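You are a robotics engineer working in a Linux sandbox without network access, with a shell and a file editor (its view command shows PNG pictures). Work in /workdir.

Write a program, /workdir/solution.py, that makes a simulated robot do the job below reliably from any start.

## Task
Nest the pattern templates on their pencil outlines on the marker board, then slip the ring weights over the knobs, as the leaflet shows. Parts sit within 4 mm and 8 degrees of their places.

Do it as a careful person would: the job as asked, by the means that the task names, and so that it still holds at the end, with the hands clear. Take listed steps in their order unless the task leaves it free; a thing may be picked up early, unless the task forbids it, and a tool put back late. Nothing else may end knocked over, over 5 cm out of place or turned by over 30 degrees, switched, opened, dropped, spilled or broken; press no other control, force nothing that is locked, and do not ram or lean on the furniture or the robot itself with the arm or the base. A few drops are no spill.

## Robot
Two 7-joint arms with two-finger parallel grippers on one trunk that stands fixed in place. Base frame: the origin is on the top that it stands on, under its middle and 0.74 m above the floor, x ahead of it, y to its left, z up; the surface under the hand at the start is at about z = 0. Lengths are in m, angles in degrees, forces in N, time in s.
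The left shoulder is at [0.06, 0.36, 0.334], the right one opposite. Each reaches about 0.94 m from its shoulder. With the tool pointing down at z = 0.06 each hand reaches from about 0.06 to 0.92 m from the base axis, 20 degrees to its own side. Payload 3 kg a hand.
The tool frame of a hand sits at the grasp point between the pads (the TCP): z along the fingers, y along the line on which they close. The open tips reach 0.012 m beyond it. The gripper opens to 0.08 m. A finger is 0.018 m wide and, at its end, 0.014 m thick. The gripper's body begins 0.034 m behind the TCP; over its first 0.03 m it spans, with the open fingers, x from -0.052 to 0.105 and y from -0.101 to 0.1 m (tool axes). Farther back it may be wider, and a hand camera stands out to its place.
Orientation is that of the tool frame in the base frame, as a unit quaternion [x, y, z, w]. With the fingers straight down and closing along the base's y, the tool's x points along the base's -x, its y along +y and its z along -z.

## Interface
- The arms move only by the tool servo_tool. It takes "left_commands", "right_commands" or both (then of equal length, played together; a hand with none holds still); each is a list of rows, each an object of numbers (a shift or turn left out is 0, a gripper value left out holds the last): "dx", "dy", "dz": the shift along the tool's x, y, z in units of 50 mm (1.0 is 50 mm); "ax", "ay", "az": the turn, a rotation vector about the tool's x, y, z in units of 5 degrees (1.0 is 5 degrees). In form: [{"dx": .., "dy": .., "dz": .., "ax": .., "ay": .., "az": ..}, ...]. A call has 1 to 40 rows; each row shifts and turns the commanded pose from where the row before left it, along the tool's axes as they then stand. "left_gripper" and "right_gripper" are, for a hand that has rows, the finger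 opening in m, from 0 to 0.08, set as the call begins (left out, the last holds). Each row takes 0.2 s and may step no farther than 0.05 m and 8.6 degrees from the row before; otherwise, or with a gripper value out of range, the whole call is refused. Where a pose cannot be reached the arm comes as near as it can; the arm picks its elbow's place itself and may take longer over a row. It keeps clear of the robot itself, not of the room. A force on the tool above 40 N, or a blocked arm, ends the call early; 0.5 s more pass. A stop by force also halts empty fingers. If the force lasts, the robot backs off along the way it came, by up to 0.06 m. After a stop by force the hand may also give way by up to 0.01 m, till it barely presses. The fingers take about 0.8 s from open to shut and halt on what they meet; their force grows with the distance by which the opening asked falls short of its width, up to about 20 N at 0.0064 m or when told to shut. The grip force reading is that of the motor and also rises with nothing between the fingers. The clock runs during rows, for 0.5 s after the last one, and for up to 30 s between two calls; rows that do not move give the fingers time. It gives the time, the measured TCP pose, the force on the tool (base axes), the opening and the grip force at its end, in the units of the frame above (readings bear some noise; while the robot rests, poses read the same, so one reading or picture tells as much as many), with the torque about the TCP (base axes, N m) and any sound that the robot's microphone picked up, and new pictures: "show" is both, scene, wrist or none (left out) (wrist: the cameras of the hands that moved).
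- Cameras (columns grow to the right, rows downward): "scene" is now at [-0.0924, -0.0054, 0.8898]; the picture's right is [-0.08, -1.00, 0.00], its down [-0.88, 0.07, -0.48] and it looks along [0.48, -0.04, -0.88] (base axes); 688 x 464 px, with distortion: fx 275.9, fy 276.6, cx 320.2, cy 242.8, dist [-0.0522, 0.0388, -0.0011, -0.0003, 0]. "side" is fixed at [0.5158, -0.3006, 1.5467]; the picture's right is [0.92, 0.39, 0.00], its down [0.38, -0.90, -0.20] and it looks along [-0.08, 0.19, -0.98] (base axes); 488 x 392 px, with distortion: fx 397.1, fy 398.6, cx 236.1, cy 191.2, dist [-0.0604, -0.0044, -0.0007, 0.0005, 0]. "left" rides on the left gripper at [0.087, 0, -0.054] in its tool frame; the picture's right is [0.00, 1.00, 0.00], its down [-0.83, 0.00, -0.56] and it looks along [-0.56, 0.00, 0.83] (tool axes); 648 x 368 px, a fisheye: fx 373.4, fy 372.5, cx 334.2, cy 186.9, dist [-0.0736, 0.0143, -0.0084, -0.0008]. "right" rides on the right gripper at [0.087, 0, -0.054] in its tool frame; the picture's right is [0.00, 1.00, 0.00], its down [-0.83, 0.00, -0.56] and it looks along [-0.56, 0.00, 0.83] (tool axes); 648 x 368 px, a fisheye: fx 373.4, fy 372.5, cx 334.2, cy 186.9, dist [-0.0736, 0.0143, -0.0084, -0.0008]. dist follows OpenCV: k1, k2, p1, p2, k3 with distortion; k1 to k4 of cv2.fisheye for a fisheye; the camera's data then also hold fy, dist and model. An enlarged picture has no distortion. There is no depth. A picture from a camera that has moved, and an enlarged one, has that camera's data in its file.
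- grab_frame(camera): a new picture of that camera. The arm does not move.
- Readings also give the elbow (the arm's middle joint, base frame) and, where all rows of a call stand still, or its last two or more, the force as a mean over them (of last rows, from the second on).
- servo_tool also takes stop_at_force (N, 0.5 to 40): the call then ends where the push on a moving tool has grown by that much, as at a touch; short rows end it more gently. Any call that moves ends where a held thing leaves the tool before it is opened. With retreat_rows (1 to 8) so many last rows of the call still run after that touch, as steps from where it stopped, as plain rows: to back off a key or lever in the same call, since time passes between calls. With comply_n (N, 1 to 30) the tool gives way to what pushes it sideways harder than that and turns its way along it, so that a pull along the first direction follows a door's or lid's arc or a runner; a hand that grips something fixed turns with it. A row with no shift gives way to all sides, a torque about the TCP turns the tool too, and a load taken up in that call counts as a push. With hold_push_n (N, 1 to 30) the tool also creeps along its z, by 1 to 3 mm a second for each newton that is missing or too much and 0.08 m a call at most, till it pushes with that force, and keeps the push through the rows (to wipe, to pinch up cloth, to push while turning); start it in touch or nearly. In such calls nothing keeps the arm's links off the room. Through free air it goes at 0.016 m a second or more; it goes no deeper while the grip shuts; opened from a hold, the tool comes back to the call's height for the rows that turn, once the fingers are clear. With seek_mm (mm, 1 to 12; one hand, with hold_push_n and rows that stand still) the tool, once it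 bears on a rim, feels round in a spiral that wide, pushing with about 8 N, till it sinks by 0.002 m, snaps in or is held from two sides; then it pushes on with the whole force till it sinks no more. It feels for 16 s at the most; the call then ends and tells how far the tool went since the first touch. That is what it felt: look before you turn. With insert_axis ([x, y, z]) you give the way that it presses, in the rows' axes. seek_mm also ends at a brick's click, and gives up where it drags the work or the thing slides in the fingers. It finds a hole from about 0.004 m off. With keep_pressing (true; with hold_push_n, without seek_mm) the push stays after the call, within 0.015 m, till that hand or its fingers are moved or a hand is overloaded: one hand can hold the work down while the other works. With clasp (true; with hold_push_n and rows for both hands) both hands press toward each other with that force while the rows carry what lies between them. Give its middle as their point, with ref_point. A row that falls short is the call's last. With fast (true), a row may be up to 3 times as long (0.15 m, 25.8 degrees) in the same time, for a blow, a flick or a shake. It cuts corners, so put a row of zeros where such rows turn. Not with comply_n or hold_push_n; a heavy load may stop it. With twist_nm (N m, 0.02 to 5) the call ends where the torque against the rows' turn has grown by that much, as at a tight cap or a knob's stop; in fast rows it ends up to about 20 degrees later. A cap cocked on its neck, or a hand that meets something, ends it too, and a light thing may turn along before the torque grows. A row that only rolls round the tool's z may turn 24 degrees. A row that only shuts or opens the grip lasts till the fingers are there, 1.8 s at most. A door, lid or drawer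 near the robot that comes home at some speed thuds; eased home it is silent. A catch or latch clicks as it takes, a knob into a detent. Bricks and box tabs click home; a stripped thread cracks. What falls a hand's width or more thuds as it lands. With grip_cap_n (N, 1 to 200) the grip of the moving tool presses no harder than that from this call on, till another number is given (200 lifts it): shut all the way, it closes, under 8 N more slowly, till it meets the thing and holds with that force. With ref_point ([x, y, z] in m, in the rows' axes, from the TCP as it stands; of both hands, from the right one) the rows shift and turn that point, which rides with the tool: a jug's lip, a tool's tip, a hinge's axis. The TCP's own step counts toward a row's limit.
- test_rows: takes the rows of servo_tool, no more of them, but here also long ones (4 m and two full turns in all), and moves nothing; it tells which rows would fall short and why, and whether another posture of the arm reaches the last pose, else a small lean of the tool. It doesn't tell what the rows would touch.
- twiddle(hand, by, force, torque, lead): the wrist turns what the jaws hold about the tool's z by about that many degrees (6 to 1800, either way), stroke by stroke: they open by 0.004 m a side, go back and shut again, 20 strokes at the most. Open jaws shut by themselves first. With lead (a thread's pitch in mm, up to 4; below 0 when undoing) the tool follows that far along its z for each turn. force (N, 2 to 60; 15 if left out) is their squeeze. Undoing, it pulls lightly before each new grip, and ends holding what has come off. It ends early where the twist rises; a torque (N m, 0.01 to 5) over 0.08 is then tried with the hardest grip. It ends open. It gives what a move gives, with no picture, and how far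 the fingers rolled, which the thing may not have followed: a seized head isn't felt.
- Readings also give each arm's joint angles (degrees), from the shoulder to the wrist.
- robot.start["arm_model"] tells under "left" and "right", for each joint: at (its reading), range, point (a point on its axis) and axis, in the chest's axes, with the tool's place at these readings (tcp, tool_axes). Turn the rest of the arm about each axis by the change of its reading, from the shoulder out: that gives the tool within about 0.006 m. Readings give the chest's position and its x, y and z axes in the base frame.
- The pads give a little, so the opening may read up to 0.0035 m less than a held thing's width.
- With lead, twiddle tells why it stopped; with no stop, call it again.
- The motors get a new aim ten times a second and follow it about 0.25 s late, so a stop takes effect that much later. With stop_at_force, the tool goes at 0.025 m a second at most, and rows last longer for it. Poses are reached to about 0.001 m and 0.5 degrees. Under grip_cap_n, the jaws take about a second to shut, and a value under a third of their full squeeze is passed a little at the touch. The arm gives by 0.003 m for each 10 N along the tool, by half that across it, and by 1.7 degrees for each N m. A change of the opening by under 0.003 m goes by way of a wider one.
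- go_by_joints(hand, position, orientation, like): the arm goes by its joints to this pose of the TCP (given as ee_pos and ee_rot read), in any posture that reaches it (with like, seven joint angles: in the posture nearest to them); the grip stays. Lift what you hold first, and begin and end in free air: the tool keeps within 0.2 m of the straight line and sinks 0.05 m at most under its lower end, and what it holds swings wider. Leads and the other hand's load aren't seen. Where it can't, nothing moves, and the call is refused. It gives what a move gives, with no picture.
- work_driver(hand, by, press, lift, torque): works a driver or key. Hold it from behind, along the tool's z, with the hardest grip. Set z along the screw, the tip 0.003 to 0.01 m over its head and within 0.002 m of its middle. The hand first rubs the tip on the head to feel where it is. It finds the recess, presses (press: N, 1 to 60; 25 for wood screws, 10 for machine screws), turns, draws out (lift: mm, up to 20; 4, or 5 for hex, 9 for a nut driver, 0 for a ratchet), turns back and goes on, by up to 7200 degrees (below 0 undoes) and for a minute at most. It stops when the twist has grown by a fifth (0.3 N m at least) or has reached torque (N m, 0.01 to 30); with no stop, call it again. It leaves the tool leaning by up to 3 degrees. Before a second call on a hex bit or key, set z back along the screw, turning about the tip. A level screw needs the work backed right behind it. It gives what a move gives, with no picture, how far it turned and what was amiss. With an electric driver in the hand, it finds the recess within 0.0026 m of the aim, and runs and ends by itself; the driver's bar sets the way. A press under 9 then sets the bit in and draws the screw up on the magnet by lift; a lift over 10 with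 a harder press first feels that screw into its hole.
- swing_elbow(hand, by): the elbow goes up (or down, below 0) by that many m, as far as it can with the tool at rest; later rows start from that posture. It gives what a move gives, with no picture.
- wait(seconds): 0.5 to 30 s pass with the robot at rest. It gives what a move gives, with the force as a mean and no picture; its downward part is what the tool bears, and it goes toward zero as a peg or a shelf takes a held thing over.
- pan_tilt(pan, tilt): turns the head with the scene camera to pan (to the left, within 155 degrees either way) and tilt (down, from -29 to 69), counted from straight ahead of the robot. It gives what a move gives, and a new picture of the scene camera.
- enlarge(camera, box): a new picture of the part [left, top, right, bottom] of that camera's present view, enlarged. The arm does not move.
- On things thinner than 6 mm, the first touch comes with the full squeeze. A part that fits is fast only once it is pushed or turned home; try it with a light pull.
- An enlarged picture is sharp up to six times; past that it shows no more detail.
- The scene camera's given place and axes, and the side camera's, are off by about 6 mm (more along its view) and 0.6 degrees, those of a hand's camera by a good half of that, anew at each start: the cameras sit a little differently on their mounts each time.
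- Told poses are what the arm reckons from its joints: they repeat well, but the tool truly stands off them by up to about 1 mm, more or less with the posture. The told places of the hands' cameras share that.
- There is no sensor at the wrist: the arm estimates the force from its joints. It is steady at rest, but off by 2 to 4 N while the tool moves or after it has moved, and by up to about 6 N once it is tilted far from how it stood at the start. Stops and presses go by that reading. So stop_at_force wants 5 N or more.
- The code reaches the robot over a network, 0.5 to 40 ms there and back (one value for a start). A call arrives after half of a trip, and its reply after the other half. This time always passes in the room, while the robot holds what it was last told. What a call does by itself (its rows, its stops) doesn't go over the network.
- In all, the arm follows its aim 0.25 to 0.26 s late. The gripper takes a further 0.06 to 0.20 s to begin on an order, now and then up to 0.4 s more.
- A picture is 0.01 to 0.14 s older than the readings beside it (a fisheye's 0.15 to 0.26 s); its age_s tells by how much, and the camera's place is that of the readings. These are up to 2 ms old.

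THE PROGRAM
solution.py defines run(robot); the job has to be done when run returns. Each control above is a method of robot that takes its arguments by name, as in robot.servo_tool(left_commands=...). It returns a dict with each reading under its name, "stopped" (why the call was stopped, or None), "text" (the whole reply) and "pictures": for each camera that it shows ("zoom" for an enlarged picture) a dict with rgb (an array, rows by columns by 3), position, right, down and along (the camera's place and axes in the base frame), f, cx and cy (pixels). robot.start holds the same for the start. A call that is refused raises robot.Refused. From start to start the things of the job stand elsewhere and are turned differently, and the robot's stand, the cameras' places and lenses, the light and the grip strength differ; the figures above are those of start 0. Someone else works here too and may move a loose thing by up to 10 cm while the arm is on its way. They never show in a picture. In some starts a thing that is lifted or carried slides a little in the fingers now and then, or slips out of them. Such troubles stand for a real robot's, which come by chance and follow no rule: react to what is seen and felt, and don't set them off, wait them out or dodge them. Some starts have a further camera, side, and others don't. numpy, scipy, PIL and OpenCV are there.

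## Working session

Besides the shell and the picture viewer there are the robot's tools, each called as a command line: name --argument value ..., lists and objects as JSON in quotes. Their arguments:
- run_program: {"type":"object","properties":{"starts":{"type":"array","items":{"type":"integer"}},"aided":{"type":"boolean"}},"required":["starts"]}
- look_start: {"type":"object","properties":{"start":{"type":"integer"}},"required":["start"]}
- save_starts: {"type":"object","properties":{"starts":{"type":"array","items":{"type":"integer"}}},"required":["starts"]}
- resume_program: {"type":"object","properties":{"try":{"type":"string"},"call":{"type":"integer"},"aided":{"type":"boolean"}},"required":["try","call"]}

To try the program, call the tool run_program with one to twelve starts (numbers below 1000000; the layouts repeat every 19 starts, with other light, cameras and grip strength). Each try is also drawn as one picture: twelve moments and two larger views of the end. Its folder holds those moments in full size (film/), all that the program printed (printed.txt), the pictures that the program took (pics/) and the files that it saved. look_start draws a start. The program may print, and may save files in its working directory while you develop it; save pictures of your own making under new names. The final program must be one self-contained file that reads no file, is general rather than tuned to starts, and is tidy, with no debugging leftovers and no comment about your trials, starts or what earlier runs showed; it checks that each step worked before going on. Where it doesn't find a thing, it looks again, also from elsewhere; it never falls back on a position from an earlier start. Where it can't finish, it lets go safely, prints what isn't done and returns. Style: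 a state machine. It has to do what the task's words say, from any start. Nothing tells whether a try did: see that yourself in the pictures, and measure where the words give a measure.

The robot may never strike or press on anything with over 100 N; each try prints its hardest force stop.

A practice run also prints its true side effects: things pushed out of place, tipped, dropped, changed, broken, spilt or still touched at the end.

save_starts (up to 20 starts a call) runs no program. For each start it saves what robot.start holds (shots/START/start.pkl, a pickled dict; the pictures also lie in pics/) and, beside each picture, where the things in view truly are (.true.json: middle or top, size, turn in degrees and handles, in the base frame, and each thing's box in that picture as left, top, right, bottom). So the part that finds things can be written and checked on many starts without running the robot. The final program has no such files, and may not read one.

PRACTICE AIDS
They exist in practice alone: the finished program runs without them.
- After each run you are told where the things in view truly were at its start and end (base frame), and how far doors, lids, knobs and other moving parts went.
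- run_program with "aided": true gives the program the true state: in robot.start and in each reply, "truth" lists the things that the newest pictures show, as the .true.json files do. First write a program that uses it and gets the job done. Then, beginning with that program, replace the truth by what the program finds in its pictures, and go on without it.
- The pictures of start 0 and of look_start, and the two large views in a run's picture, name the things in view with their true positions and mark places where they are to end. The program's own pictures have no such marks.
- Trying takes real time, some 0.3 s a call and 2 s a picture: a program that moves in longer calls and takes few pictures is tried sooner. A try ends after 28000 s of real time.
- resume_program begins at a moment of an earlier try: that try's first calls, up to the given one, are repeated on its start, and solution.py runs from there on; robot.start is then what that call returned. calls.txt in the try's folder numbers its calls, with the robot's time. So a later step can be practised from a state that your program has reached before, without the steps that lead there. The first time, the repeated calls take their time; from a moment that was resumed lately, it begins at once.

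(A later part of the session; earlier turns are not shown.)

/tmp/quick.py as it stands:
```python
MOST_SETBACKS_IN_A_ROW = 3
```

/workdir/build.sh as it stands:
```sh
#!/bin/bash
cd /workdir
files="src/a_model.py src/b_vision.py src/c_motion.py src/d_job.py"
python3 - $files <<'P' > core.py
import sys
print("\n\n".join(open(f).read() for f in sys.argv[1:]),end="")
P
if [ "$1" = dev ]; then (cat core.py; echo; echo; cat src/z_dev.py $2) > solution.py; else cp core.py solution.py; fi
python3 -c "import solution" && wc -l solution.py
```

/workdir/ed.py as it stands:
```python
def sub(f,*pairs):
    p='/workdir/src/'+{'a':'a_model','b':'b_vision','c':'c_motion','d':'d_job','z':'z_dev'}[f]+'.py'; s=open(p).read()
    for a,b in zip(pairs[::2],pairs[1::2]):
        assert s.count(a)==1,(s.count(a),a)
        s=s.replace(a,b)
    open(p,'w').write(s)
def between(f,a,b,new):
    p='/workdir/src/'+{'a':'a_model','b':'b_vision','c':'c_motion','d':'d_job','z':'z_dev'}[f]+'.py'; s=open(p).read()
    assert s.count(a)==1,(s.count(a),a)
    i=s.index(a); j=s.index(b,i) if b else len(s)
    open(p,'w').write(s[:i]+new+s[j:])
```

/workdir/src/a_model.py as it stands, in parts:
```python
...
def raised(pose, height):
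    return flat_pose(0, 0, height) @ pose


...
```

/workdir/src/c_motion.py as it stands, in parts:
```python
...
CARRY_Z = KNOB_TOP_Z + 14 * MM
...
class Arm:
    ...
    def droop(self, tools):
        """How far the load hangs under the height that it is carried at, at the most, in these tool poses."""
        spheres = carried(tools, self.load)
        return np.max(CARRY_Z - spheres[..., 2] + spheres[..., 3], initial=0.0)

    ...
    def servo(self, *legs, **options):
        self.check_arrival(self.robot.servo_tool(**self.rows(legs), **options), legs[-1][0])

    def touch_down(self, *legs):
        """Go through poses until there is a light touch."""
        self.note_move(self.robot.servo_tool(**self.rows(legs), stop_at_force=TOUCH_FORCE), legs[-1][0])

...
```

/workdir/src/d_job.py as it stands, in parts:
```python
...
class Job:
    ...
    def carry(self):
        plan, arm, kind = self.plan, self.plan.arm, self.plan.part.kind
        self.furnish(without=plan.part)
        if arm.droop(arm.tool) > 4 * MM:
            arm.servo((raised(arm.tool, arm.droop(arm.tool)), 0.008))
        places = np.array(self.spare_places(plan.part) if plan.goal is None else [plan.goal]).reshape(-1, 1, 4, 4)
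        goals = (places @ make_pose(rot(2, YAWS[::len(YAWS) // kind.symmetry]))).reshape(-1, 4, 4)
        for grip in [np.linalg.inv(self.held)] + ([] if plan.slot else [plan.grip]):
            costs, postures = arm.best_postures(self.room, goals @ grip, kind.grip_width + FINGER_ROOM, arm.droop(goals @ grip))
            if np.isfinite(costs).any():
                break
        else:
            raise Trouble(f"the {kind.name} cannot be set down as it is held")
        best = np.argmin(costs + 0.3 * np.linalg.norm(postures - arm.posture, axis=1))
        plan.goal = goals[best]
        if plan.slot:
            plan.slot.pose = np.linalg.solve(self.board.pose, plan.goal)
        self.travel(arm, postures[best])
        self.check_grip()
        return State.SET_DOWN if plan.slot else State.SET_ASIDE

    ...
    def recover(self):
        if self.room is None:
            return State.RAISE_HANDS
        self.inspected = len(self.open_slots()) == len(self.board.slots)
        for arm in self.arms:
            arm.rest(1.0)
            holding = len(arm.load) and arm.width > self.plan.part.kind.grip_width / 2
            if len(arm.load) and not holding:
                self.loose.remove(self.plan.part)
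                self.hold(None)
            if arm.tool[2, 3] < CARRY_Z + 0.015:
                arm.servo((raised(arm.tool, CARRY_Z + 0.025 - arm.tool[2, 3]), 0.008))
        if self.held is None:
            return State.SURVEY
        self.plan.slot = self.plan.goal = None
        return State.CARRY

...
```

```bash
cd /workdir && sed -i 's/touch_down/ease/g' src/*.py && python3 - <<'E'
from ed import *
sub('c','"""Go through poses until there is a light touch."""','"""Go slowly through poses, as far as the arm reaches or until there is a light touch."""')
sub('d','arm.servo((raised(arm.tool, arm.droop(arm.tool)), 0.008))','arm.ease((raised(arm.tool, arm.droop(arm.tool)), 0.008))',
'arm.servo((raised(arm.tool, CARRY_Z + 0.025 - arm.tool[2, 3]), 0.008))','arm.ease((raised(arm.tool, CARRY_Z + 0.025 - arm.tool[2, 3]), 0.008))')
E
echo "MOST_SETBACKS_IN_A_ROW = 5" > /tmp/quick.py; ./build.sh dev /tmp/quick.py; timeout 500 python3 tplan.py 6 18 2>&1 | cut -c1-170
```

```text
1889 solution.py
=== start 6 [array([-22., -25.,   3., 126.,  -6.,  99., -19.]), array([ 10., -27.,   2., 128.,   5., 100.,  12.])] [array([0.38 , 0.492, 0.439]), array([ 0.38 , -0.268,  
pocket  l [0.275 0.368] cost 5.2 lean 40 slot [ -4   3  -9 164  22  52   7] [ 66  16  -4 144 -59  46 -29] 1 [0.09 0.08] 6.1 0.5
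zip gua r [ 0.075 -0.234] cost 9.8 lean 57 SPARE [ 0.364 -0.196] [ 54   8  13 166  11  63   3] [ 25  28  -6 127  18  82   6] 3 [0.08] 7.0 0.3
missing ring weight
=== start 18 [array([-21., -25.,   2., 126.,  -6.,  99., -19.]), array([  9., -27.,   3., 128.,   5., 100.,  11.])] [array([0.38 , 0.488, 0.439]), array([ 0.38 , -0.272, 
pocket  l [0.275 0.368] cost 3.2 lean 40 slot [  1   4  -9 162  11  54   3] [ 34   7  15 158 -21  55  -6] 1 [0.08] 1.6 0.2
vent gu l [ 0.09  -0.104] cost 3.7 lean 32 slot [ 38  28  39 133  14  43  47] [ -5   1  56 165  12  46   7] 3 [0.08] 0.7 0.4
zip gua l [ 0.284 -0.333] cost 4.0 lean 32 slot [38 57 36 87  4 40 91] [ 63  12  -5 148  11  52   5] 2 [0.08 0.08] 0.9 1.2
sleeve  r [ 0.137 -0.233] cost 6.9 lean 53 SPARE [ 0.367 -0.198] [ 33   8  20 164   1  61   3] [ 42  26  -7 129 -10  77  -9] 2 [0.08 0.08] 6.0 0.3
ring we l [0.385 0.662] cost 4.0 lean -12 slot [ -1  19 -36 149  -2  12  80] [ 92  17 -41 152  -2  16 100] 2 [0.07 0.07] 0.5 0.4
```

run_program --starts '[5,6,14,18,21,24,23,31]'

```text
start 5: the program ran to its end; ended at 2526 s after 1373 calls; force stops 0; side effects: none; picture: runs/021_start5/film.png
truly, at the start (base frame, m): marker board middle [0.331, 0.159, 0.007], turned -92.0 degrees; pocket flap template middle [0.225, 0.572, 0.021], turned -90.0 degrees; pocket flap template middle [0.225, 0.418, 0.021], turned 90.0 degrees; diamond gusset template middle [0.108, -0.099, 0.015], turned 7.0 degrees; vent gusset template middle [0.572, -0.203, 0.015], turned -163.0 degrees; vent gusset template middle [0.221, -0.301, 0.021], turned -127.0 degrees; pocket flap template middle [0.312, 0.572, 0.021], turned 90.0 degrees; pocket flap template middle [0.349, 0.412, 0.021], turned -92.0 degrees; cuff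 template middle [0.318, -0.122, 0.021], turned -90.0 degrees; zip guard template middle [0.106, -0.229, 0.015], turned 95.0 degrees; placket template middle [0.407, -0.118, 0.021], turned -90.0 degrees; sleeve tab template middle [0.407, -0.272, 0.021], turned -90.0 degrees; ring weight middle [0.396, 0.719, 0.007], turned 160.0 degrees; ring weight middle [0.119, 0.585, 0.007], turned -13.0 degrees; ring weight middle [0.564, 0.602, 0.007], turned -167.0 degrees; ring weight middle [0.415, 0.399, 0.013], turned 89.0 degrees
truly, at the end (base frame, m): marker board middle [0.331, 0.159, 0.007], turned -92.0 degrees; pocket flap template middle [0.312, 0.229, 0.024], turned -92.0 degrees; pocket flap template middle [0.307, 0.091, 0.024], turned -92.0 degrees; diamond gusset template middle [0.279, 0.161, 0.024], turned -2.0 degrees; vent gusset template middle [0.284, 0.284, 0.024], turned 88.0 degrees; vent gusset template middle [0.274, 0.039, 0.024], turned -93.0 degrees; pocket flap template middle [0.251, 0.231, 0.024], turned 88.0 degrees; pocket flap template middle [0.246, 0.094, 0.024], turned 88.0 degrees; cuff template middle [0.373, 0.203, 0.024], turned -93.0 degrees; zip guard template middle [0.367, 0.066, 0.024], turned -92.0 degrees; placket template middle [0.425, 0.207, 0.024], turned -92.0 degrees; sleeve tab template middle [0.419, 0.078, 0.024], turned -92.0 degrees; ring weight middle [0.409, 0.046, 0.02], turned -1.0 degrees; ring weight middle [0.312, 0.228, 0.02], turned -26.0 degrees; ring weight middle [0.246, 0.094, 0.02], turned 90.0 degrees; ring weight middle [0.251, 0.231, 0.02], turned 37.0 degrees
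CARRY: the left arm did not finish its move (stopped (left hand): the held thing left the tool; the commanded pose is now the measured one)
CARRY: the left arm did not finish its move (stopped (left hand): the held thing left the tool; the commanded pose is now the measured one)
DRAG: the right arm did not finish its move (out of reach)
APPROACH: the ring weight is not where it was
APPROACH: the ring weight is not where it was
GRASP: the right arm did not finish its move (out of reach)
SET_DOWN: the ring weight has shifted in the fingers
CARRY: the right arm did not finish its move (stopped (right hand): the held thing left the tool; the commanded pose is now the measured one)
Not done: ring weight (step 7)

start 6: the program ran to its end; ended at 771 s after 515 calls; force stops 0; side effects: none; picture: runs/021_start6/film.png
truly, at the start (base frame, m): marker board middle [0.345, 0.106, 0.007], turned -93.0 degrees; pocket flap template middle [0.275, 0.522, 0.021], turned -90.0 degrees; pocket flap template middle [0.275, 0.368, 0.021], turned 90.0 degrees; diamond gusset template middle [0.333, -0.101, 0.021], turned 8.0 degrees; vent gusset template middle [0.34, -0.312, 0.021], turned 44.0 degrees; vent gusset template middle [0.119, -0.115, 0.015], turned -75.0 degrees; pocket flap template middle [0.362, 0.522, 0.021], turned 90.0 degrees; pocket flap template middle [0.362, 0.368, 0.021], turned -90.0 degrees; cuff template middle [0.638, -0.231, 0.015], turned -102.0 degrees; zip guard template middle [0.075, -0.234, 0.015], turned 34.0 degrees; placket template middle [0.258, -0.165, 0.021], turned 91.0 degrees; sleeve tab template middle [0.457, -0.322, 0.021], turned -90.0 degrees; ring weight middle [0.428, 0.652, 0.007], turned -123.0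 degrees; ring weight middle [0.447, 0.442, 0.013], turned 156.0 degrees; ring weight middle [0.549, 0.543, 0.007], turned 145.0 degrees; ring weight middle [0.59, 0.443, 0.007], turned -89.0 degrees
truly, at the end (base frame, m): marker board middle [0.345, 0.106, 0.007], turned -93.0 degrees; pocket flap template middle [0.326, 0.176, 0.024], turned -93.0 degrees; pocket flap template middle [0.32, 0.039, 0.024], turned -93.0 degrees; diamond gusset template middle [0.292, 0.109, 0.024], turned -2.0 degrees; vent gusset template middle [0.298, 0.23, 0.024], turned 87.0 degrees; vent gusset template middle [0.288, -0.014, 0.024], turned -93.0 degrees; pocket flap template middle [0.265, 0.178, 0.024], turned 87.0 degrees; pocket flap template middle [0.259, 0.041, 0.024], turned 87.0 degrees; cuff template middle [0.387, 0.151, 0.024], turned -93.0 degrees; zip guard template middle [0.38, 0.014, 0.024], turned -93.0 degrees; placket template middle [0.439, 0.153, 0.024], turned -93.0 degrees; sleeve tab template middle [0.433, 0.025, 0.024], turned -92.0 degrees; ring weight middle [0.387, 0.152, 0.02], turned -106.0 degrees; ring weight middle [0.259, 0.041, 0.02], turned 94.0 degrees; ring weight middle [0.326, 0.176, 0.02], turned 93.0 degrees; ring weight middle [0.32, 0.039, 0.02], turned -155.0 degrees
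APPROACH: the placket is not where it was
GRASP: the left arm did not finish its move (stopped in row 8 (left hand): the held thing left the tool; the commanded pose is now the measured one)
All parts are in place.

start 14: the program ran to its end; ended at 693 s after 451 calls; force stops 0; side effects: none; picture: runs/021_start14/film.png
truly, at the start (base frame, m): marker board middle [0.365, -0.093, 0.007], turned -89.0 degrees; pocket flap template middle [0.275, 0.322, 0.021], turned -90.0 degrees; pocket flap template middle [0.275, 0.168, 0.021], turned 90.0 degrees; diamond gusset template middle [0.408, -0.542, 0.021], turned -175.0 degrees; vent gusset template middle [0.139, -0.453, 0.015], turned 91.0 degrees; vent gusset template middle [0.166, -0.3, 0.015], turned 23.0 degrees; pocket flap template middle [0.362, 0.322, 0.021], turned 90.0 degrees; pocket flap template middle [0.156, 0.221, 0.015], turned 88.0 degrees; cuff template middle [0.368, -0.372, 0.021], turned -90.0 degrees; zip guard template middle [0.613, -0.404, 0.015], turned 30.0 degrees; placket template middle [0.457, -0.368, 0.021], turned -90.0 degrees; sleeve tab template middle [0.315, -0.642, 0.015], turned 171.0 degrees; ring weight middle [0.597, 0.205, 0.007], turned 127.0 degrees; ring weight middle [0.441, 0.189, 0.013], turned -1.0 degrees; ring weight middle [0.371, 0.472, 0.007], turned 81.0 degrees; ring weight middle [0.149, 0.055, 0.007], turned 157.0 degrees
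truly, at the end (base frame, m): marker board middle [0.365, -0.093, 0.007], turned -89.0 degrees; pocket flap template middle [0.343, -0.025, 0.024], turned -89.0 degrees; pocket flap template middle [0.281, -0.026, 0.024], turned 91.0 degrees; diamond gusset template middle [0.313, -0.094, 0.024], turned -89.0 degrees; vent gusset template middle [0.312, 0.028, 0.024], turned 91.0 degrees; vent gusset template middle [0.316, -0.216, 0.024], turned -89.0 degrees; pocket flap template middle [0.284, -0.164, 0.024], turned 91.0 degrees; pocket flap template middle [0.345, -0.162, 0.024], turned -89.0 degrees; cuff template middle [0.404, -0.047, 0.024], turned -89.0 degrees; zip guard template middle [0.407, -0.183, 0.024], turned -89.0 degrees; placket template middle [0.457, -0.041, 0.024], turned -89.0 degrees; sleeve tab template middle [0.459, -0.169, 0.024], turned -89.0 degrees; ring weight middle [0.284, -0.164, 0.02], turned 58.0 degrees; ring weight middle [0.281, -0.025, 0.02], turned -30.0 degrees; ring weight middle [0.405, -0.047, 0.02], turned 113.0 degrees; ring weight middle [0.342, -0.025, 0.02], turned 128.0 degrees
SET_DOWN: the vent gusset has shifted in the fingers
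All parts are in place.

start 18: the program ran to its end; ended at 721 s after 489 calls; force stops 0; side effects: none; picture: runs/021_start18/film.png
truly, at the start (base frame, m): marker board middle [0.311, 0.11, 0.007], turned 176.0 degrees; pocket flap template middle [0.306, 0.505, 0.021], turned -174.0 degrees; pocket flap template middle [0.275, 0.368, 0.021], turned 90.0 degrees; diamond gusset template middle [0.528, -0.2, 0.015], turned 93.0 degrees; vent gusset template middle [0.094, -0.103, 0.015], turned -168.0 degrees; vent gusset template middle [0.506, -0.416, 0.015], turned 124.0 degrees; pocket flap template middle [0.623, 0.452, 0.015], turned 87.0 degrees; pocket flap template middle [0.409, 0.325, 0.021], turned 3.0 degrees; cuff template middle [0.368, -0.172, 0.021], turned -90.0 degrees; zip guard template middle [0.284, -0.333, 0.021], turned -106.0 degrees; placket template middle [0.457, -0.168, 0.021], turned -90.0 degrees; sleeve tab template middle [0.137, -0.234, 0.015], turned 101.0 degrees; ring weight middle [0.462, 0.478, 0.013], turned -99.0 degrees; ring weight middle [0.551, 0.653, 0.007], turned 116.0 degrees; ring weight middle [0.385, 0.662, 0.007], turned 114.0 degrees; ring weight middle [0.537, 0.374, 0.007], turned -52.0 degrees
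truly, at the end (base frame, m): marker board middle [0.311, 0.11, 0.007], turned 176.0 degrees; pocket flap template middle [0.245, 0.137, 0.024], turned 176.0 degrees; pocket flap template middle [0.25, 0.198, 0.024], turned -5.0 degrees; diamond gusset template middle [0.315, 0.162, 0.024], turned 176.0 degrees; vent gusset template middle [0.194, 0.171, 0.024], turned 175.0 degrees; vent gusset template middle [0.437, 0.153, 0.024], turned -4.0 degrees; pocket flap template middle [0.381, 0.127, 0.024], turned 176.0 degrees; pocket flap template middle [0.386, 0.186, 0.024], turned -5.0 degrees; cuff template middle [0.355, 0.067, 0.024], turned 176.0 degrees; zip guard template middle [0.217, 0.077, 0.024], turned 176.0 degrees; placket template middle [0.355, 0.016, 0.024], turned 176.0 degrees; sleeve tab template middle [0.227, 0.025, 0.024], turned 176.0 degrees; ring weight middle [0.386, 0.186, 0.02], turned -160.0 degrees; ring weight middle [0.245, 0.137, 0.02], turned 81.0 degrees; ring weight middle [0.355, 0.067, 0.02], turned 50.0 degrees; ring weight middle [0.381, 0.126, 0.02], turned -127.0 degrees
APPROACH: the pocket flap is not where it was
CARRY: the right arm did not finish its move (stopped (right hand): the held thing left the tool; the commanded pose is now the measured one)
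All parts are in place.

start 21: the program ran to its end; ended at 740 s after 496 calls; force stops 0; side effects: none; picture: runs/021_start21/film.png
truly, at the start (base frame, m): marker board middle [0.305, 0.06, 0.007], turned -90.0 degrees; pocket flap template middle [0.225, 0.472, 0.021], turned -90.0 degrees; pocket flap template middle [0.225, 0.318, 0.021], turned 90.0 degrees; diamond gusset template middle [0.116, -0.097, 0.015], turned -32.0 degrees; vent gusset template middle [0.513, -0.365, 0.015], turned 174.0 degrees; vent gusset template middle [0.212, -0.203, 0.021], turned 9.0 degrees; pocket flap template middle [0.312, 0.472, 0.021], turned 90.0 degrees; pocket flap template middle [0.335, 0.315, 0.021], turned 90.0 degrees; cuff template middle [0.318, -0.222, 0.021], turned -90.0 degrees; zip guard template middle [0.512, -0.207, 0.015], turned 178.0 degrees; placket template middle [0.407, -0.218, 0.021], turned -90.0 degrees; sleeve tab template middle [0.407, -0.372, 0.021], turned -90.0 degrees; ring weight middle [0.472, 0.425, 0.007], turned -115.0 degrees; ring weight middle [0.515, 0.348, 0.007], turned -33.0 degrees; ring weight middle [0.592, 0.457, 0.007], turned -165.0 degrees; ring weight middle [0.404, 0.352, 0.013], turned -92.0 degrees
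truly, at the end (base frame, m): marker board middle [0.305, 0.06, 0.007], turned -90.0 degrees; pocket flap template middle [0.284, 0.129, 0.024], turned -90.0 degrees; pocket flap template middle [0.284, -0.008, 0.024], turned -90.0 degrees; diamond gusset template middle [0.253, 0.06, 0.024], turned -90.0 degrees; vent gusset template middle [0.253, 0.182, 0.024], turned 89.0 degrees; vent gusset template middle [0.253, -0.063, 0.024], turned -90.0 degrees; pocket flap template middle [0.222, -0.008, 0.024], turned 90.0 degrees; pocket flap template middle [0.223, 0.128, 0.024], turned 90.0 degrees; cuff template middle [0.345, 0.106, 0.024], turned -90.0 degrees; zip guard template middle [0.345, -0.031, 0.024], turned -90.0 degrees; placket template middle [0.443, -0.051, 0.026], turned -84.0 degrees; sleeve tab template middle [0.396, -0.017, 0.024], turned -90.0 degrees; ring weight middle [0.472, 0.425, 0.007], turned -115.0 degrees; ring weight middle [0.515, 0.348, 0.007], turned -33.0 degrees; ring weight middle [0.592, 0.457, 0.007], turned -165.0 degrees; ring weight middle [0.404, 0.352, 0.013], turned -91.0 degrees
APPROACH: the pocket flap is not where it was
CARRY: the right arm did not finish its move (stopped (right hand): the held thing left the tool; the commanded pose is now the measured one)
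GRASP: the right arm did not finish its move (stopped in row 5 (right hand): the force on the tool changed by as much as was asked; the commanded pose now lies on the row's line, as far along as the tool got)
CHOOSE: no grip for the placket is clear
CHOOSE: no grip for the placket is clear
CHOOSE: no grip for the placket is clear
CHOOSE: no grip for the placket is clear
Not done: placket (step 6), ring weight (step 7), ring weight (step 7), ring weight (step 7), ring weight (step 7), ring weight (step 7)

start 24: the program ran to its end; ended at 900 s after 614 calls; force stops 0; side effects: none; picture: runs/021_start24/film.png
truly, at the start (base frame, m): marker board middle [0.331, 0.159, 0.007], turned -92.0 degrees; pocket flap template middle [0.225, 0.572, 0.021], turned -90.0 degrees; pocket flap template middle [0.225, 0.418, 0.021], turned 90.0 degrees; diamond gusset template middle [0.108, -0.099, 0.015], turned 7.0 degrees; vent gusset template middle [0.572, -0.203, 0.015], turned -163.0 degrees; vent gusset template middle [0.221, -0.301, 0.021], turned -127.0 degrees; pocket flap template middle [0.312, 0.572, 0.021], turned 90.0 degrees; pocket flap template middle [0.349, 0.412, 0.021], turned -92.0 degrees; cuff template middle [0.318, -0.122, 0.021], turned -90.0 degrees; zip guard template middle [0.106, -0.229, 0.015], turned 95.0 degrees; placket template middle [0.407, -0.118, 0.021], turned -90.0 degrees; sleeve tab template middle [0.407, -0.272, 0.021], turned -90.0 degrees; ring weight middle [0.396, 0.719, 0.007], turned 160.0 degrees; ring weight middle [0.119, 0.585, 0.007], turned -13.0 degrees; ring weight middle [0.564, 0.602, 0.007], turned -167.0 degrees; ring weight middle [0.415, 0.399, 0.013], turned 89.0 degrees
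truly, at the end (base frame, m): marker board middle [0.331, 0.159, 0.007], turned -92.0 degrees; pocket flap template middle [0.312, 0.228, 0.024], turned -92.0 degrees; pocket flap template middle [0.307, 0.091, 0.024], turned -92.0 degrees; diamond gusset template middle [0.279, 0.162, 0.024], turned -2.0 degrees; vent gusset template middle [0.284, 0.283, 0.024], turned 89.0 degrees; vent gusset template middle [0.274, 0.039, 0.024], turned -92.0 degrees; pocket flap template middle [0.251, 0.231, 0.024], turned 88.0 degrees; pocket flap template middle [0.246, 0.094, 0.024], turned 88.0 degrees; cuff template middle [0.373, 0.203, 0.024], turned -92.0 degrees; zip guard template middle [0.367, 0.066, 0.024], turned -93.0 degrees; placket template middle [0.425, 0.206, 0.024], turned -92.0 degrees; sleeve tab template middle [0.42, 0.078, 0.024], turned -92.0 degrees; ring weight middle [0.373, 0.203, 0.02], turned 135.0 degrees; ring weight middle [0.251, 0.231, 0.02], turned -83.0 degrees; ring weight middle [0.312, 0.228, 0.02], turned 61.0 degrees; ring weight middle [0.246, 0.094, 0.02], turned 60.0 degrees
GRASP: the cuff is not in the fingers
SURVEY: the right arm did not finish its move (stopped (right hand): the held thing left the tool; the commanded pose is now the measured one)
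CARRY: the left arm did not finish its move (stopped (left hand): the held thing left the tool; the commanded pose is now the measured one)
CARRY: the left arm did not finish its move (stopped (left hand): the held thing left the tool; the commanded pose is now the measured one)
All parts are in place.

start 23: the program ran to its end; ended at 690 s after 461 calls; force stops 0; side effects: none; picture: runs/021_start23/film.png
truly, at the start (base frame, m): marker board middle [0.331, -0.077, 0.007], turned 3.0 degrees; pocket flap template middle [0.593, 0.251, 0.015], turned -95.0 degrees; pocket flap template middle [0.275, 0.168, 0.021], turned 90.0 degrees; diamond gusset template middle [0.266, -0.554, 0.021], turned -12.0 degrees; vent gusset template middle [0.1, -0.47, 0.015], turned 30.0 degrees; vent gusset template middle [0.568, -0.438, 0.015], turned 88.0 degrees; pocket flap template middle [0.164, 0.227, 0.015], turned -97.0 degrees; pocket flap template middle [0.362, 0.168, 0.021], turned -90.0 degrees; cuff template middle [0.368, -0.372, 0.021], turned -90.0 degrees; zip guard template middle [0.368, -0.533, 0.021], turned -90.0 degrees; placket template middle [0.457, -0.368, 0.021], turned -90.0 degrees; sleeve tab template middle [0.457, -0.522, 0.021], turned -90.0 degrees; ring weight middle [0.453, 0.114, 0.013], turned -33.0 degrees; ring weight middle [0.585, 0.433, 0.007], turned 171.0 degrees; ring weight middle [0.298, 0.281, 0.013], turned 75.0 degrees; ring weight middle [0.445, 0.276, 0.013], turned 27.0 degrees
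truly, at the end (base frame, m): marker board middle [0.331, -0.077, 0.007], turned 3.0 degrees; pocket flap template middle [0.4, -0.095, 0.024], turned 3.0 degrees; pocket flap template middle [0.403, -0.156, 0.024], turned -177.0 degrees; diamond gusset template middle [0.333, -0.129, 0.024], turned 92.0 degrees; vent gusset template middle [0.456, -0.123, 0.024], turned 3.0 degrees; vent gusset template middle [0.211, -0.134, 0.024], turned -177.0 degrees; pocket flap template middle [0.263, -0.101, 0.024], turned 3.0 degrees; pocket flap template middle [0.267, -0.162, 0.024], turned -177.0 degrees; cuff template middle [0.283, -0.039, 0.024], turned 3.0 degrees; zip guard template middle [0.419, -0.032, 0.024], turned 3.0 degrees; placket template middle [0.275, 0.013, 0.024], turned 3.0 degrees; sleeve tab template middle [0.404, 0.019, 0.024], turned 3.0 degrees; ring weight middle [0.283, -0.039, 0.02], turned -131.0 degrees; ring weight middle [0.264, -0.101, 0.02], turned 124.0 degrees; ring weight middle [0.4, -0.095, 0.02], turned -82.0 degrees; ring weight middle [0.266, -0.162, 0.02], turned 0.0 degrees
APPROACH: the pocket flap is not where it was
All parts are in place.

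start 31: the program ran to its end; ended at 833 s after 542 calls; force stops 0; side effects: none; picture: runs/021_start31/film.png
truly, at the start (base frame, m): marker board middle [0.382, -0.096, 0.007], turned -90.0 degrees; pocket flap template middle [0.275, 0.322, 0.021], turned -90.0 degrees; pocket flap template middle [0.275, 0.168, 0.021], turned 90.0 degrees; diamond gusset template middle [0.28, -0.32, 0.021], turned -70.0 degrees; vent gusset template middle [0.144, -0.218, 0.015], turned 128.0 degrees; vent gusset template middle [0.466, -0.542, 0.021], turned -101.0 degrees; pocket flap template middle [0.405, 0.323, 0.021], turned 174.0 degrees; pocket flap template middle [0.351, 0.161, 0.021], turned 89.0 degrees; cuff template middle [0.368, -0.372, 0.021], turned -90.0 degrees; zip guard template middle [0.179, -0.561, 0.015], turned 125.0 degrees; placket template middle [0.457, -0.368, 0.021], turned -90.0 degrees; sleeve tab template middle [0.171, -0.418, 0.015], turned -84.0 degrees; ring weight middle [0.624, 0.205, 0.007], turned 165.0 degrees; ring weight middle [0.281, 0.465, 0.007], turned 97.0 degrees; ring weight middle [0.551, 0.208, 0.007], turned -89.0 degrees; ring weight middle [0.582, 0.274, 0.007], turned -26.0 degrees
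truly, at the end (base frame, m): marker board middle [0.382, -0.096, 0.007], turned -90.0 degrees; pocket flap template middle [0.361, -0.165, 0.024], turned -90.0 degrees; pocket flap template middle [0.359, -0.028, 0.024], turned -89.0 degrees; diamond gusset template middle [0.33, -0.097, 0.024], turned 1.0 degrees; vent gusset template middle [0.33, -0.218, 0.024], turned -90.0 degrees; vent gusset template middle [0.328, 0.026, 0.024], turned 91.0 degrees; pocket flap template middle [0.3, -0.165, 0.024], turned 91.0 degrees; pocket flap template middle [0.299, -0.029, 0.024], turned 91.0 degrees; cuff template middle [0.421, -0.05, 0.024], turned -90.0 degrees; zip guard template middle [0.421, -0.186, 0.024], turned -90.0 degrees; placket template middle [0.473, -0.045, 0.024], turned -90.0 degrees; sleeve tab template middle [0.473, -0.174, 0.024], turned -90.0 degrees; ring weight middle [0.36, -0.165, 0.02], turned 75.0 degrees; ring weight middle [0.421, -0.05, 0.02], turned 157.0 degrees; ring weight middle [0.3, -0.166, 0.02], turned -108.0 degrees; ring weight middle [0.299, -0.03, 0.02], turned -80.0 degrees
APPROACH: the placket is not where it was
GRASP: the left arm did not finish its move (stopped in row 9 (left hand): the force on the tool changed by as much as was asked; the commanded pose now lies on the row's line, as far along as the tool got)
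GRASP: the left arm did not finish its move (stopped in row 9 (left hand): the force on the tool changed by as much as was asked; the commanded pose now lies on the row's line, as far along as the tool got)
All parts are in place.
```

```bash
cd /workdir && cp core.py keep/core_021.py; cat > lf.sh <<'E'
#!/bin/bash
# plans, measures and troubles with positions: lf.sh run [from to]
awk -v a=${2:-0} -v b=${3:-99999} '{s=$0; sub(/^\[ */,"",s); n=s+0; if(n>=a&&n<=b) print}' /workdir/runs/${1/_/_start}/log.txt | grep "measure\|PLAN\|PRINT\|LOOSE\|out of reach\|False" | grep -v "measure.*NONE" | sed -E 's/^\[ *([0-9]+) [^]]*\]/\1/; s/ +/ /g; s/\[ /[/g; s/ \]/]/g; s/(\.[0-9])[0-9]([] ])/\1\2/g; s/ d \[[^]]*\] \[[^]]*\]//; s/; the commanded.*//; s/did not finish its move//' | cut -c1-170
E
chmod +x lf.sh; ./lf.sh 021_5 | awk '/DRAG/{f=1} f' | head -64
```

```text
490 PLAN ring weight right cost 18.9 lean 47 from [203.5 -376.1 -0.] to [283.5 -376.1] DRAG [-47. 3. 50. 169. 1. 56. 3.]
496 measure v496 ring weight [1.0] face 1.0 c 1.0 at [202.1 -376.9 -0.] [0. 0. 0.]
499 PLAN ring weight left cost 5.1 lean 32 from [283.5 -376.1 -0.] to [306.8 91.3] slot [46. 58. 28. 90. -40. 10. -176.]
508 measure v508 ring weight [0.0] face 1.0 c 0.9 at [255.0 -375.1 -0.] [-0. -0. 1.9]
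508 PLAN ring weight right cost 8.6 lean 47 from [255.0 -375.1 -0.] to [306.8 91.3] slot [56. 5. -38. 168. -37. 51. -10.]
519 measure v519 ring weight [1.0] face 1.0 c 1.0 at [255. -375.5 -0.] [-0. -0. 1.9]
528 SETTLE False 0 [-0.1 -0.0 1.8] [0.1 0.0 -0.2] h 2.3
533 SETTLE False 0 [-0.1 -0.3 1.7] [-0.1 -0.3 0.2] h 2.2
549 measure v549 ring weight [0.7] face 0.9 c 0.7 at [449.4 340.4 0.] [0. 0. -0.]
551 PLAN ring weight left cost 9.1 lean 32 from [449.4 340.4 0.] to [372.5 203.1] slot [-43. 15. 45. 152. 104. 14. 26.]
555 measure v555 ring weight [0.7] face 1.0 c 0.7 at [451.7 334.5 6.] [-0. -0. -0.]
555 PLAN ring weight right cost 3.0 lean 22 from [451.7 334.5 6.] to [372.5 203.1] slot [62. 57. -2. 77. -15. 27. -147.]
563 measure v563 ring weight [0.3] face 1.0 c 0.7 at [449.5 337.0 7.3] [14.4 16.7 -6.2]
563 PLAN ring weight left cost 14.8 lean 57 from [449.5 337.0 7.3] to [372.5 203.1] slot [-55. 19. 55. 151. 111. 12. 18.]
573 measure v573 ring weight [0.8] face 1.0 c 0.8 at [451.4 334.7 6.] [-0. -0. -8.3]
573 PLAN ring weight right cost 3.8 lean 32 from [451.4 334.7 6.] to [372.5 203.1] slot [60. 56. -1. 82. -36. 14. -129.]
581 measure v581 ring weight [0.5] face 1.0 c 0.7 at [450.2 337.3 7.6] [16.5 15.0 -0.2]
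581 PLAN ring weight left cost 14.8 lean 57 from [450.2 337.3 7.6] to [372.5 203.1] slot [-66. 27. 65. 151. 99. 6. 23.]
591 measure v591 ring weight [0.8] face 1.0 c 0.8 at [451.5 334.7 6.] [-0. -0. -2.4]
591 PLAN ring weight right cost 2.9 lean 22 from [451.5 334.7 6.] to [372.5 203.1] slot [63. 57. -3. 77. -15. 27. -144.]
600 measure v600 ring weight [0.4] face 1.0 c 0.7 at [449.8 337.0 7.4] [15.1 16.1 -3.8]
600 PLAN ring weight left cost 15.0 lean 57 from [449.8 337.0 7.4] to [372.5 203.1] slot [-35. 13. 36. 152. 115. 18. 20.]
609 measure v609 ring weight [0.7] face 1.0 c 0.7 at [451.7 334.6 6.] [-0. -0. -5.9]
609 PLAN ring weight right cost 4.2 lean 32 from [451.7 334.6 6.] to [372.5 203.1] slot [62. 56. -3. 80. -39. 19. -119.]
618 measure v618 ring weight [0.5] face 1.0 c 0.7 at [450.2 337.2 7.2] [16.0 15.5 -1.2]
618 PLAN ring weight left cost 15.0 lean 57 from [450.2 337.2 7.2] to [372.5 203.1] slot [-49. 16. 49. 152. 97. 18. 30.]
626 measure v626 ring weight [0.7] face 1.0 c 0.7 at [451.8 334.7 6.] [-0. -0. -3.4]
626 PLAN ring weight right cost 2.9 lean 22 from [451.8 334.7 6.] to [372.5 203.1] slot [63. 57. -3. 76. -15. 28. -142.]
635 measure v635 ring weight [0.4] face 1.0 c 0.7 at [449.7 337.0 7.0] [17.7 12.7 7.5]
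635 PLAN ring weight left cost 15.1 lean 57 from [449.7 337.0 7.0] to [372.5 203.1] slot [-82. 40. 65. 164. 6. -9. 96.]
645 measure v645 ring weight [0.8] face 1.0 c 0.8 at [451.7 334.5 6.] [-0. -0. 5.5]
645 PLAN ring weight right cost 3.2 lean 22 from [451.7 334.5 6.] to [372.5 203.1] slot [64. 57. -3. 76. -15. 28. -141.]
653 measure v653 ring weight [0.4] face 1.0 c 0.7 at [449.6 336.8 7.0] [15.8 14.8 0.1]
653 PLAN ring weight left cost 14.5 lean 57 from [449.6 336.8 7.0] to [372.5 203.1] slot [-65. 25. 64. 151. 101. 8. 23.]
662 measure v662 ring weight [0.8] face 1.0 c 0.8 at [451.7 334.7 6.] [-0. -0. -1.9]
662 PLAN ring weight right cost 2.8 lean 22 from [451.7 334.7 6.] to [372.5 203.1] slot [63. 57. -2. 77. -15. 27. -144.]
670 measure v670 ring weight [0.4] face 1.0 c 0.7 at [449.4 336.9 6.7] [16.0 14.4 1.2]
670 PLAN ring weight left cost 14.2 lean 57 from [449.4 336.9 6.7] to [372.5 203.1] slot [-56. 19. 56. 152. 104. 14. 23.]
679 measure v679 ring weight [0.7] face 1.0 c 0.7 at [451.6 335.0 6.] [-0. -0. -0.8]
679 PLAN ring weight right cost 2.8 lean 22 from [451.6 335.0 6.] to [372.5 203.1] slot [63. 57. -2. 77. -15. 27. -146.]
687 measure v687 ring weight [0.4] face 1.0 c 0.7 at [449.6 336.8 6.7] [15.6 14.9 -0.2]
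687 PLAN ring weight left cost 14.9 lean 57 from [449.6 336.8 6.7] to [372.5 203.1] slot [-68. 28. 67. 151. 99. 6. 22.]
695 measure v695 ring weight [0.7] face 1.0 c 0.7 at [451.8 334.6 6.] [-0. -0. -2.2]
695 PLAN ring weight right cost 2.8 lean 22 from [451.8 334.6 6.] to [372.5 203.1] slot [63. 57. -3. 77. -15. 27. -144.]
703 measure v703 ring weight [0.4] face 1.0 c 0.7 at [449.5 337. 6.9] [18.2 11.8 10.2]
703 PLAN ring weight left cost 14.4 lean 57 from [449.5 337. 6.9] to [372.5 203.1] slot [-63. 24. 63. 151. 101. 9. 23.]
711 measure v711 ring weight [0.8] face 1.0 c 0.8 at [451.7 334.5 6.] [-0. -0. 8.3]
711 PLAN ring weight right cost 2.8 lean 22 from [451.7 334.5 6.] to [372.5 203.1] slot [63. 57. -2. 77. -15. 27. -144.]
719 measure v719 ring weight [0.4] face 1.0 c 0.7 at [450.0 336.7 6.9] [19.1 10.5 14.2]
719 PLAN ring weight left cost 15.0 lean 57 from [450.0 336.7 6.9] to [372.5 203.1] slot [-49. 17. 50. 151. 113. 15. 19.]
728 measure v728 ring weight [0.8] face 1.0 c 0.8 at [451.5 334.5 6.] [-0. -0. 12.5]
728 PLAN ring weight right cost 3.9 lean 32 from [451.5 334.5 6.] to [372.5 203.1] slot [60. 56. -1. 82. -36. 14. -130.]
738 measure v738 ring weight [0.4] face 1.0 c 0.7 at [449.9 337.2 7.4] [20.8 6.9 23.6]
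738 PLAN ring weight left cost 14.7 lean 57 from [449.9 337.2 7.4] to [372.5 203.1] slot [-49. 17. 50. 151. 113. 15. 19.]
747 measure v747 ring weight [0.8] face 1.0 c 0.8 at [451.6 334.5 6.] [-0. -0. 22.3]
747 PLAN ring weight right cost 3.9 lean 32 from [451.6 334.5 6.] to [372.5 203.1] slot [60. 56. -1. 82. -36. 14. -130.]
756 measure v756 ring weight [0.5] face 1.0 c 0.7 at [450.0 337.1 7.3] [20.8 7.1 23.7]
756 PLAN ring weight left cost 14.7 lean 57 from [450.0 337.1 7.3] to [372.5 203.1] slot [-49. 17. 50. 151. 113. 15. 19.]
765 measure v765 ring weight [0.8] face 1.0 c 0.8 at [451.6 334.6 6.] [-0. -0. 22.4]
765 PLAN ring weight right cost 3.9 lean 32 from [451.6 334.6 6.] to [372.5 203.1] slot [60. 56. -1. 82. -36. 14. -130.]
774 measure v774 ring weight [0.4] face 1.0 c 0.7 at [449.8 337.1 7.5] [20.3 8.4 19.8]
774 PLAN ring weight left cost 14.3 lean 57 from [449.8 337.1 7.5] to [372.5 203.1] slot [-61. 22. 60. 151. 102. 11. 23.]
782 measure v782 ring weight [0.7] face 1.0 c 0.7 at [451.6 334.5 6.] [-0. -0. 18.3]
782 PLAN ring weight right cost 2.8 lean 22 from [451.6 334.5 6.] to [372.5 203.1] slot [63. 57. -2. 77. -15. 27. -145.]
```

```bash
cd /workdir && ./lf.sh 021_5 785 | grep -B3 -A1 "PRINT" | cut -c1-150 | head -50; ./lf.sh 021_5 785 | tail -6;  echo; ./lf.sh 021_21 | awk '/PRINT CARRY/{f=1} f' | head -10
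```

```text
1172 measure v1172 ring weight [0.4] face 1.0 c 0.7 at [449.7 336.6 6.9] [21.6 -1.2 45.1]
1172 PLAN ring weight right cost 7.1 lean 32 from [449.7 336.6 6.9] to [415.0 356.6] DRAG [63. 57. -1. 81. -0. 10. -137.]
1176 measure v1176 ring weight [0.6] face 1.0 c 0.7 at [450.0 337.8 8.7] [22.4 -1.8 41.8]
1179 PRINT DRAG: the right arm  (out of reach)
1202 LOOSE 1 ['ring']
1206 PLAN ring weight right cost 1.5 lean 0 from [415.0 356.6 6.9] to [372.8 203.5] slot [58. 65. 4. 58. 22. 53. 81.]
1210 PRINT APPROACH: the ring weight is not where it was
1236 LOOSE 0 []
1255 measure v1255 ring weight [0.5] face 1.0 c 0.6 at [419.1 352.3 7.0] [16.9 13.0 6.7]
1255 PLAN ring weight right cost 2.1 lean 0 from [419.1 352.3 7.0] to [372.8 203.4] slot [57. 65. 3. 58. 22. 53. 81.]
1262 PRINT APPROACH: the ring weight is not where it was
1282 LOOSE 0 []
--
1310 PLAN ring weight right cost 2.1 lean 12 from [418.6 352.9 7.2] to [372.9 203.3] slot [64. 70. -1. 46. -0. 64. -63.]
1314 measure v1314 ring weight [0.6] face 0.9 c 0.7 at [419.8 352.2 7.6] [4.9 3.6 -7.3]
1315 servo_tool None ['right hand out of reach, approached as far as the arm can: row 4 (row 4: the arm is stretched; short by 0.006 m and 0.0 degrees
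1315 PRINT GRASP: the right arm  (out of reach)
1335 LOOSE 1 ['ring']
1339 PLAN ring weight right cost 1.2 lean 0 from [419.8 352.2 7.6] to [372.9 203.3] slot [59. 66. 5. 53. 1. 57. -72.]
1343 measure v1343 ring weight [0.6] face 1.0 c 0.7 at [418.6 352.8 7.3] [6.4 9.4 -8.7]
1350 PRINT SET_DOWN: the ring weight has shifted in the fingers
1361 PLAN ring weight right cost 0.6 lean 12 from [363.2 -133.2 6.] to [372.8 203.1] slot [40. 11. -3. 151. -0. 30. -3.]
1365 measure v1365 ring weight [0.9] face 1.0 c 0.9 at [364.0 -136.0 6.] [-0. 0. -20.]
1369 go_by_joints stopped (right hand): the held thing left the tool
1369 PRINT CARRY: the right arm  (stopped (right hand): the held thing left the tool
1373 PRINT Not done: ring weight (step 7)
1350 PRINT SET_DOWN: the ring weight has shifted in the fingers
1361 PLAN ring weight right cost 0.6 lean 12 from [363.2 -133.2 6.] to [372.8 203.1] slot [40. 11. -3. 151. -0. 30. -3.]
1365 measure v1365 ring weight [0.9] face 1.0 c 0.9 at [364.0 -136.0 6.] [-0. 0. -20.]
1369 go_by_joints stopped (right hand): the held thing left the tool
1369 PRINT CARRY: the right arm  (stopped (right hand): the held thing left the tool
1373 PRINT Not done: ring weight (step 7)

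360 PRINT CARRY: the right arm  (stopped (right hand): the held thing left the tool
380 measure v380 placket [0.84, 0.7] face 1.0 c 0.8 at [442.4 -45.9 0.] [0. 0. -84.]
382 LOOSE 6 ['plac', 'ring', 'ring', 'ring', 'ring', 'ring']
382 PLAN placket left cost 3.9 lean 22 from [442.4 -45.9 0.] to [542.3 -345.] SPARE [37. 26. 7. 128. -65. 19. -80.]
387 measure v387 placket [0.58, 0.4] face 1.0 c 0.7 at [440.2 -48.2 11.3] [-9.8 0.3 -83.1]
387 PLAN placket right cost 1.5 lean 0 from [440.2 -48.2 11.3] to [571.8 -292.7] SPARE [25. 22. 13. 132. 1. 35. 49.]
395 measure v395 placket [0.66, 0.6] face 1.0 c 0.6 at [447.3 -57.6 -0.] [-0. -0. -84.4]
395 PLAN placket right cost 1.8 lean 0 from [447.3 -57.6 -0.] to [527.2 -357.2] SPARE [38. 20. -0. 138. -0. 22. 42.]
399 measure v399 placket [0.65, 0.4] face 1.0 c 0.6 at [448.5 -55.7 0.] [0. -0. -84.6]
400 PRINT GRASP: the right arm  (stopped in row 5 (right hand): the force on the tool changed by as much as was asked
```

```bash
cd /workdir && ./lf.sh 021_24 | grep -B2 -A6 "not in the fingers"; echo; ./lf.sh 021_31 | grep -B2 -A2 "PRINT GRASP"
```

```text
283 PLAN cuff right cost 0.7 lean 12 from [317.4 -122.7 6.] to [371.8 203.0] slot [39. 7. 4. 157. 0. 29. 2.]
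287 measure v287 cuff [1.0, 0.8] face 1.0 c 1.0 at [317.5 -122.0 6.] [-0. -0. -89.8]
290 PRINT GRASP: the cuff is not in the fingers
293 go_by_joints stopped (right hand): the held thing left the tool
293 PRINT SURVEY: the right arm  (stopped (right hand): the held thing left the tool
313 measure v313 cuff [1.0, 0.8] face 1.0 c 1.0 at [318.1 -123.8 6.] [-0. -0. -93.6]
315 LOOSE 8 ['cuff', 'plac', 'ring', 'ring', 'ring', 'ring', 'ring', 'slee']
319 PLAN cuff right cost 0.9 lean 12 from [318.1 -123.8 6.] to [372.3 203.2] slot [42. 6. -1. 157. 11. 28. 15.]
323 measure v323 cuff [1.0, 0.8] face 1.0 c 1.0 at [318.4 -123.0 6.] [-0. 0. -93.6]

444 PLAN ring weight left cost 6.8 lean 47 from [281.8 465.6 -0.] to [423.6 294.3] SPARE [51. 9. -53. 166. -50. 46. -15.]
450 measure v450 ring weight [1.0] face 1.0 c 1.0 at [280.8 465.9 0.] [0. 0. 0.]
451 PRINT GRASP: the left arm  (stopped in row 9 (left hand): the force on the tool changed by as much as was asked
472 LOOSE 1 ['ring']
476 PLAN ring weight left cost 6.9 lean 47 from [280.8 465.9 0.] to [431.0 294.4] SPARE [51. 9. -53. 166. -51. 46. -15.]
481 measure v481 ring weight [1.0] face 1.0 c 1.0 at [281.0 465.6 -0.] [0. 0. 0.]
482 PRINT GRASP: the left arm  (stopped in row 9 (left hand): the force on the tool changed by as much as was asked
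503 LOOSE 1 ['ring']
507 PLAN ring weight left cost 7.7 lean 47 from [281.0 465.6 -0.] to [414.5 303.8] SPARE [51. 9. -53. 166. -50. 46. -15.]
```

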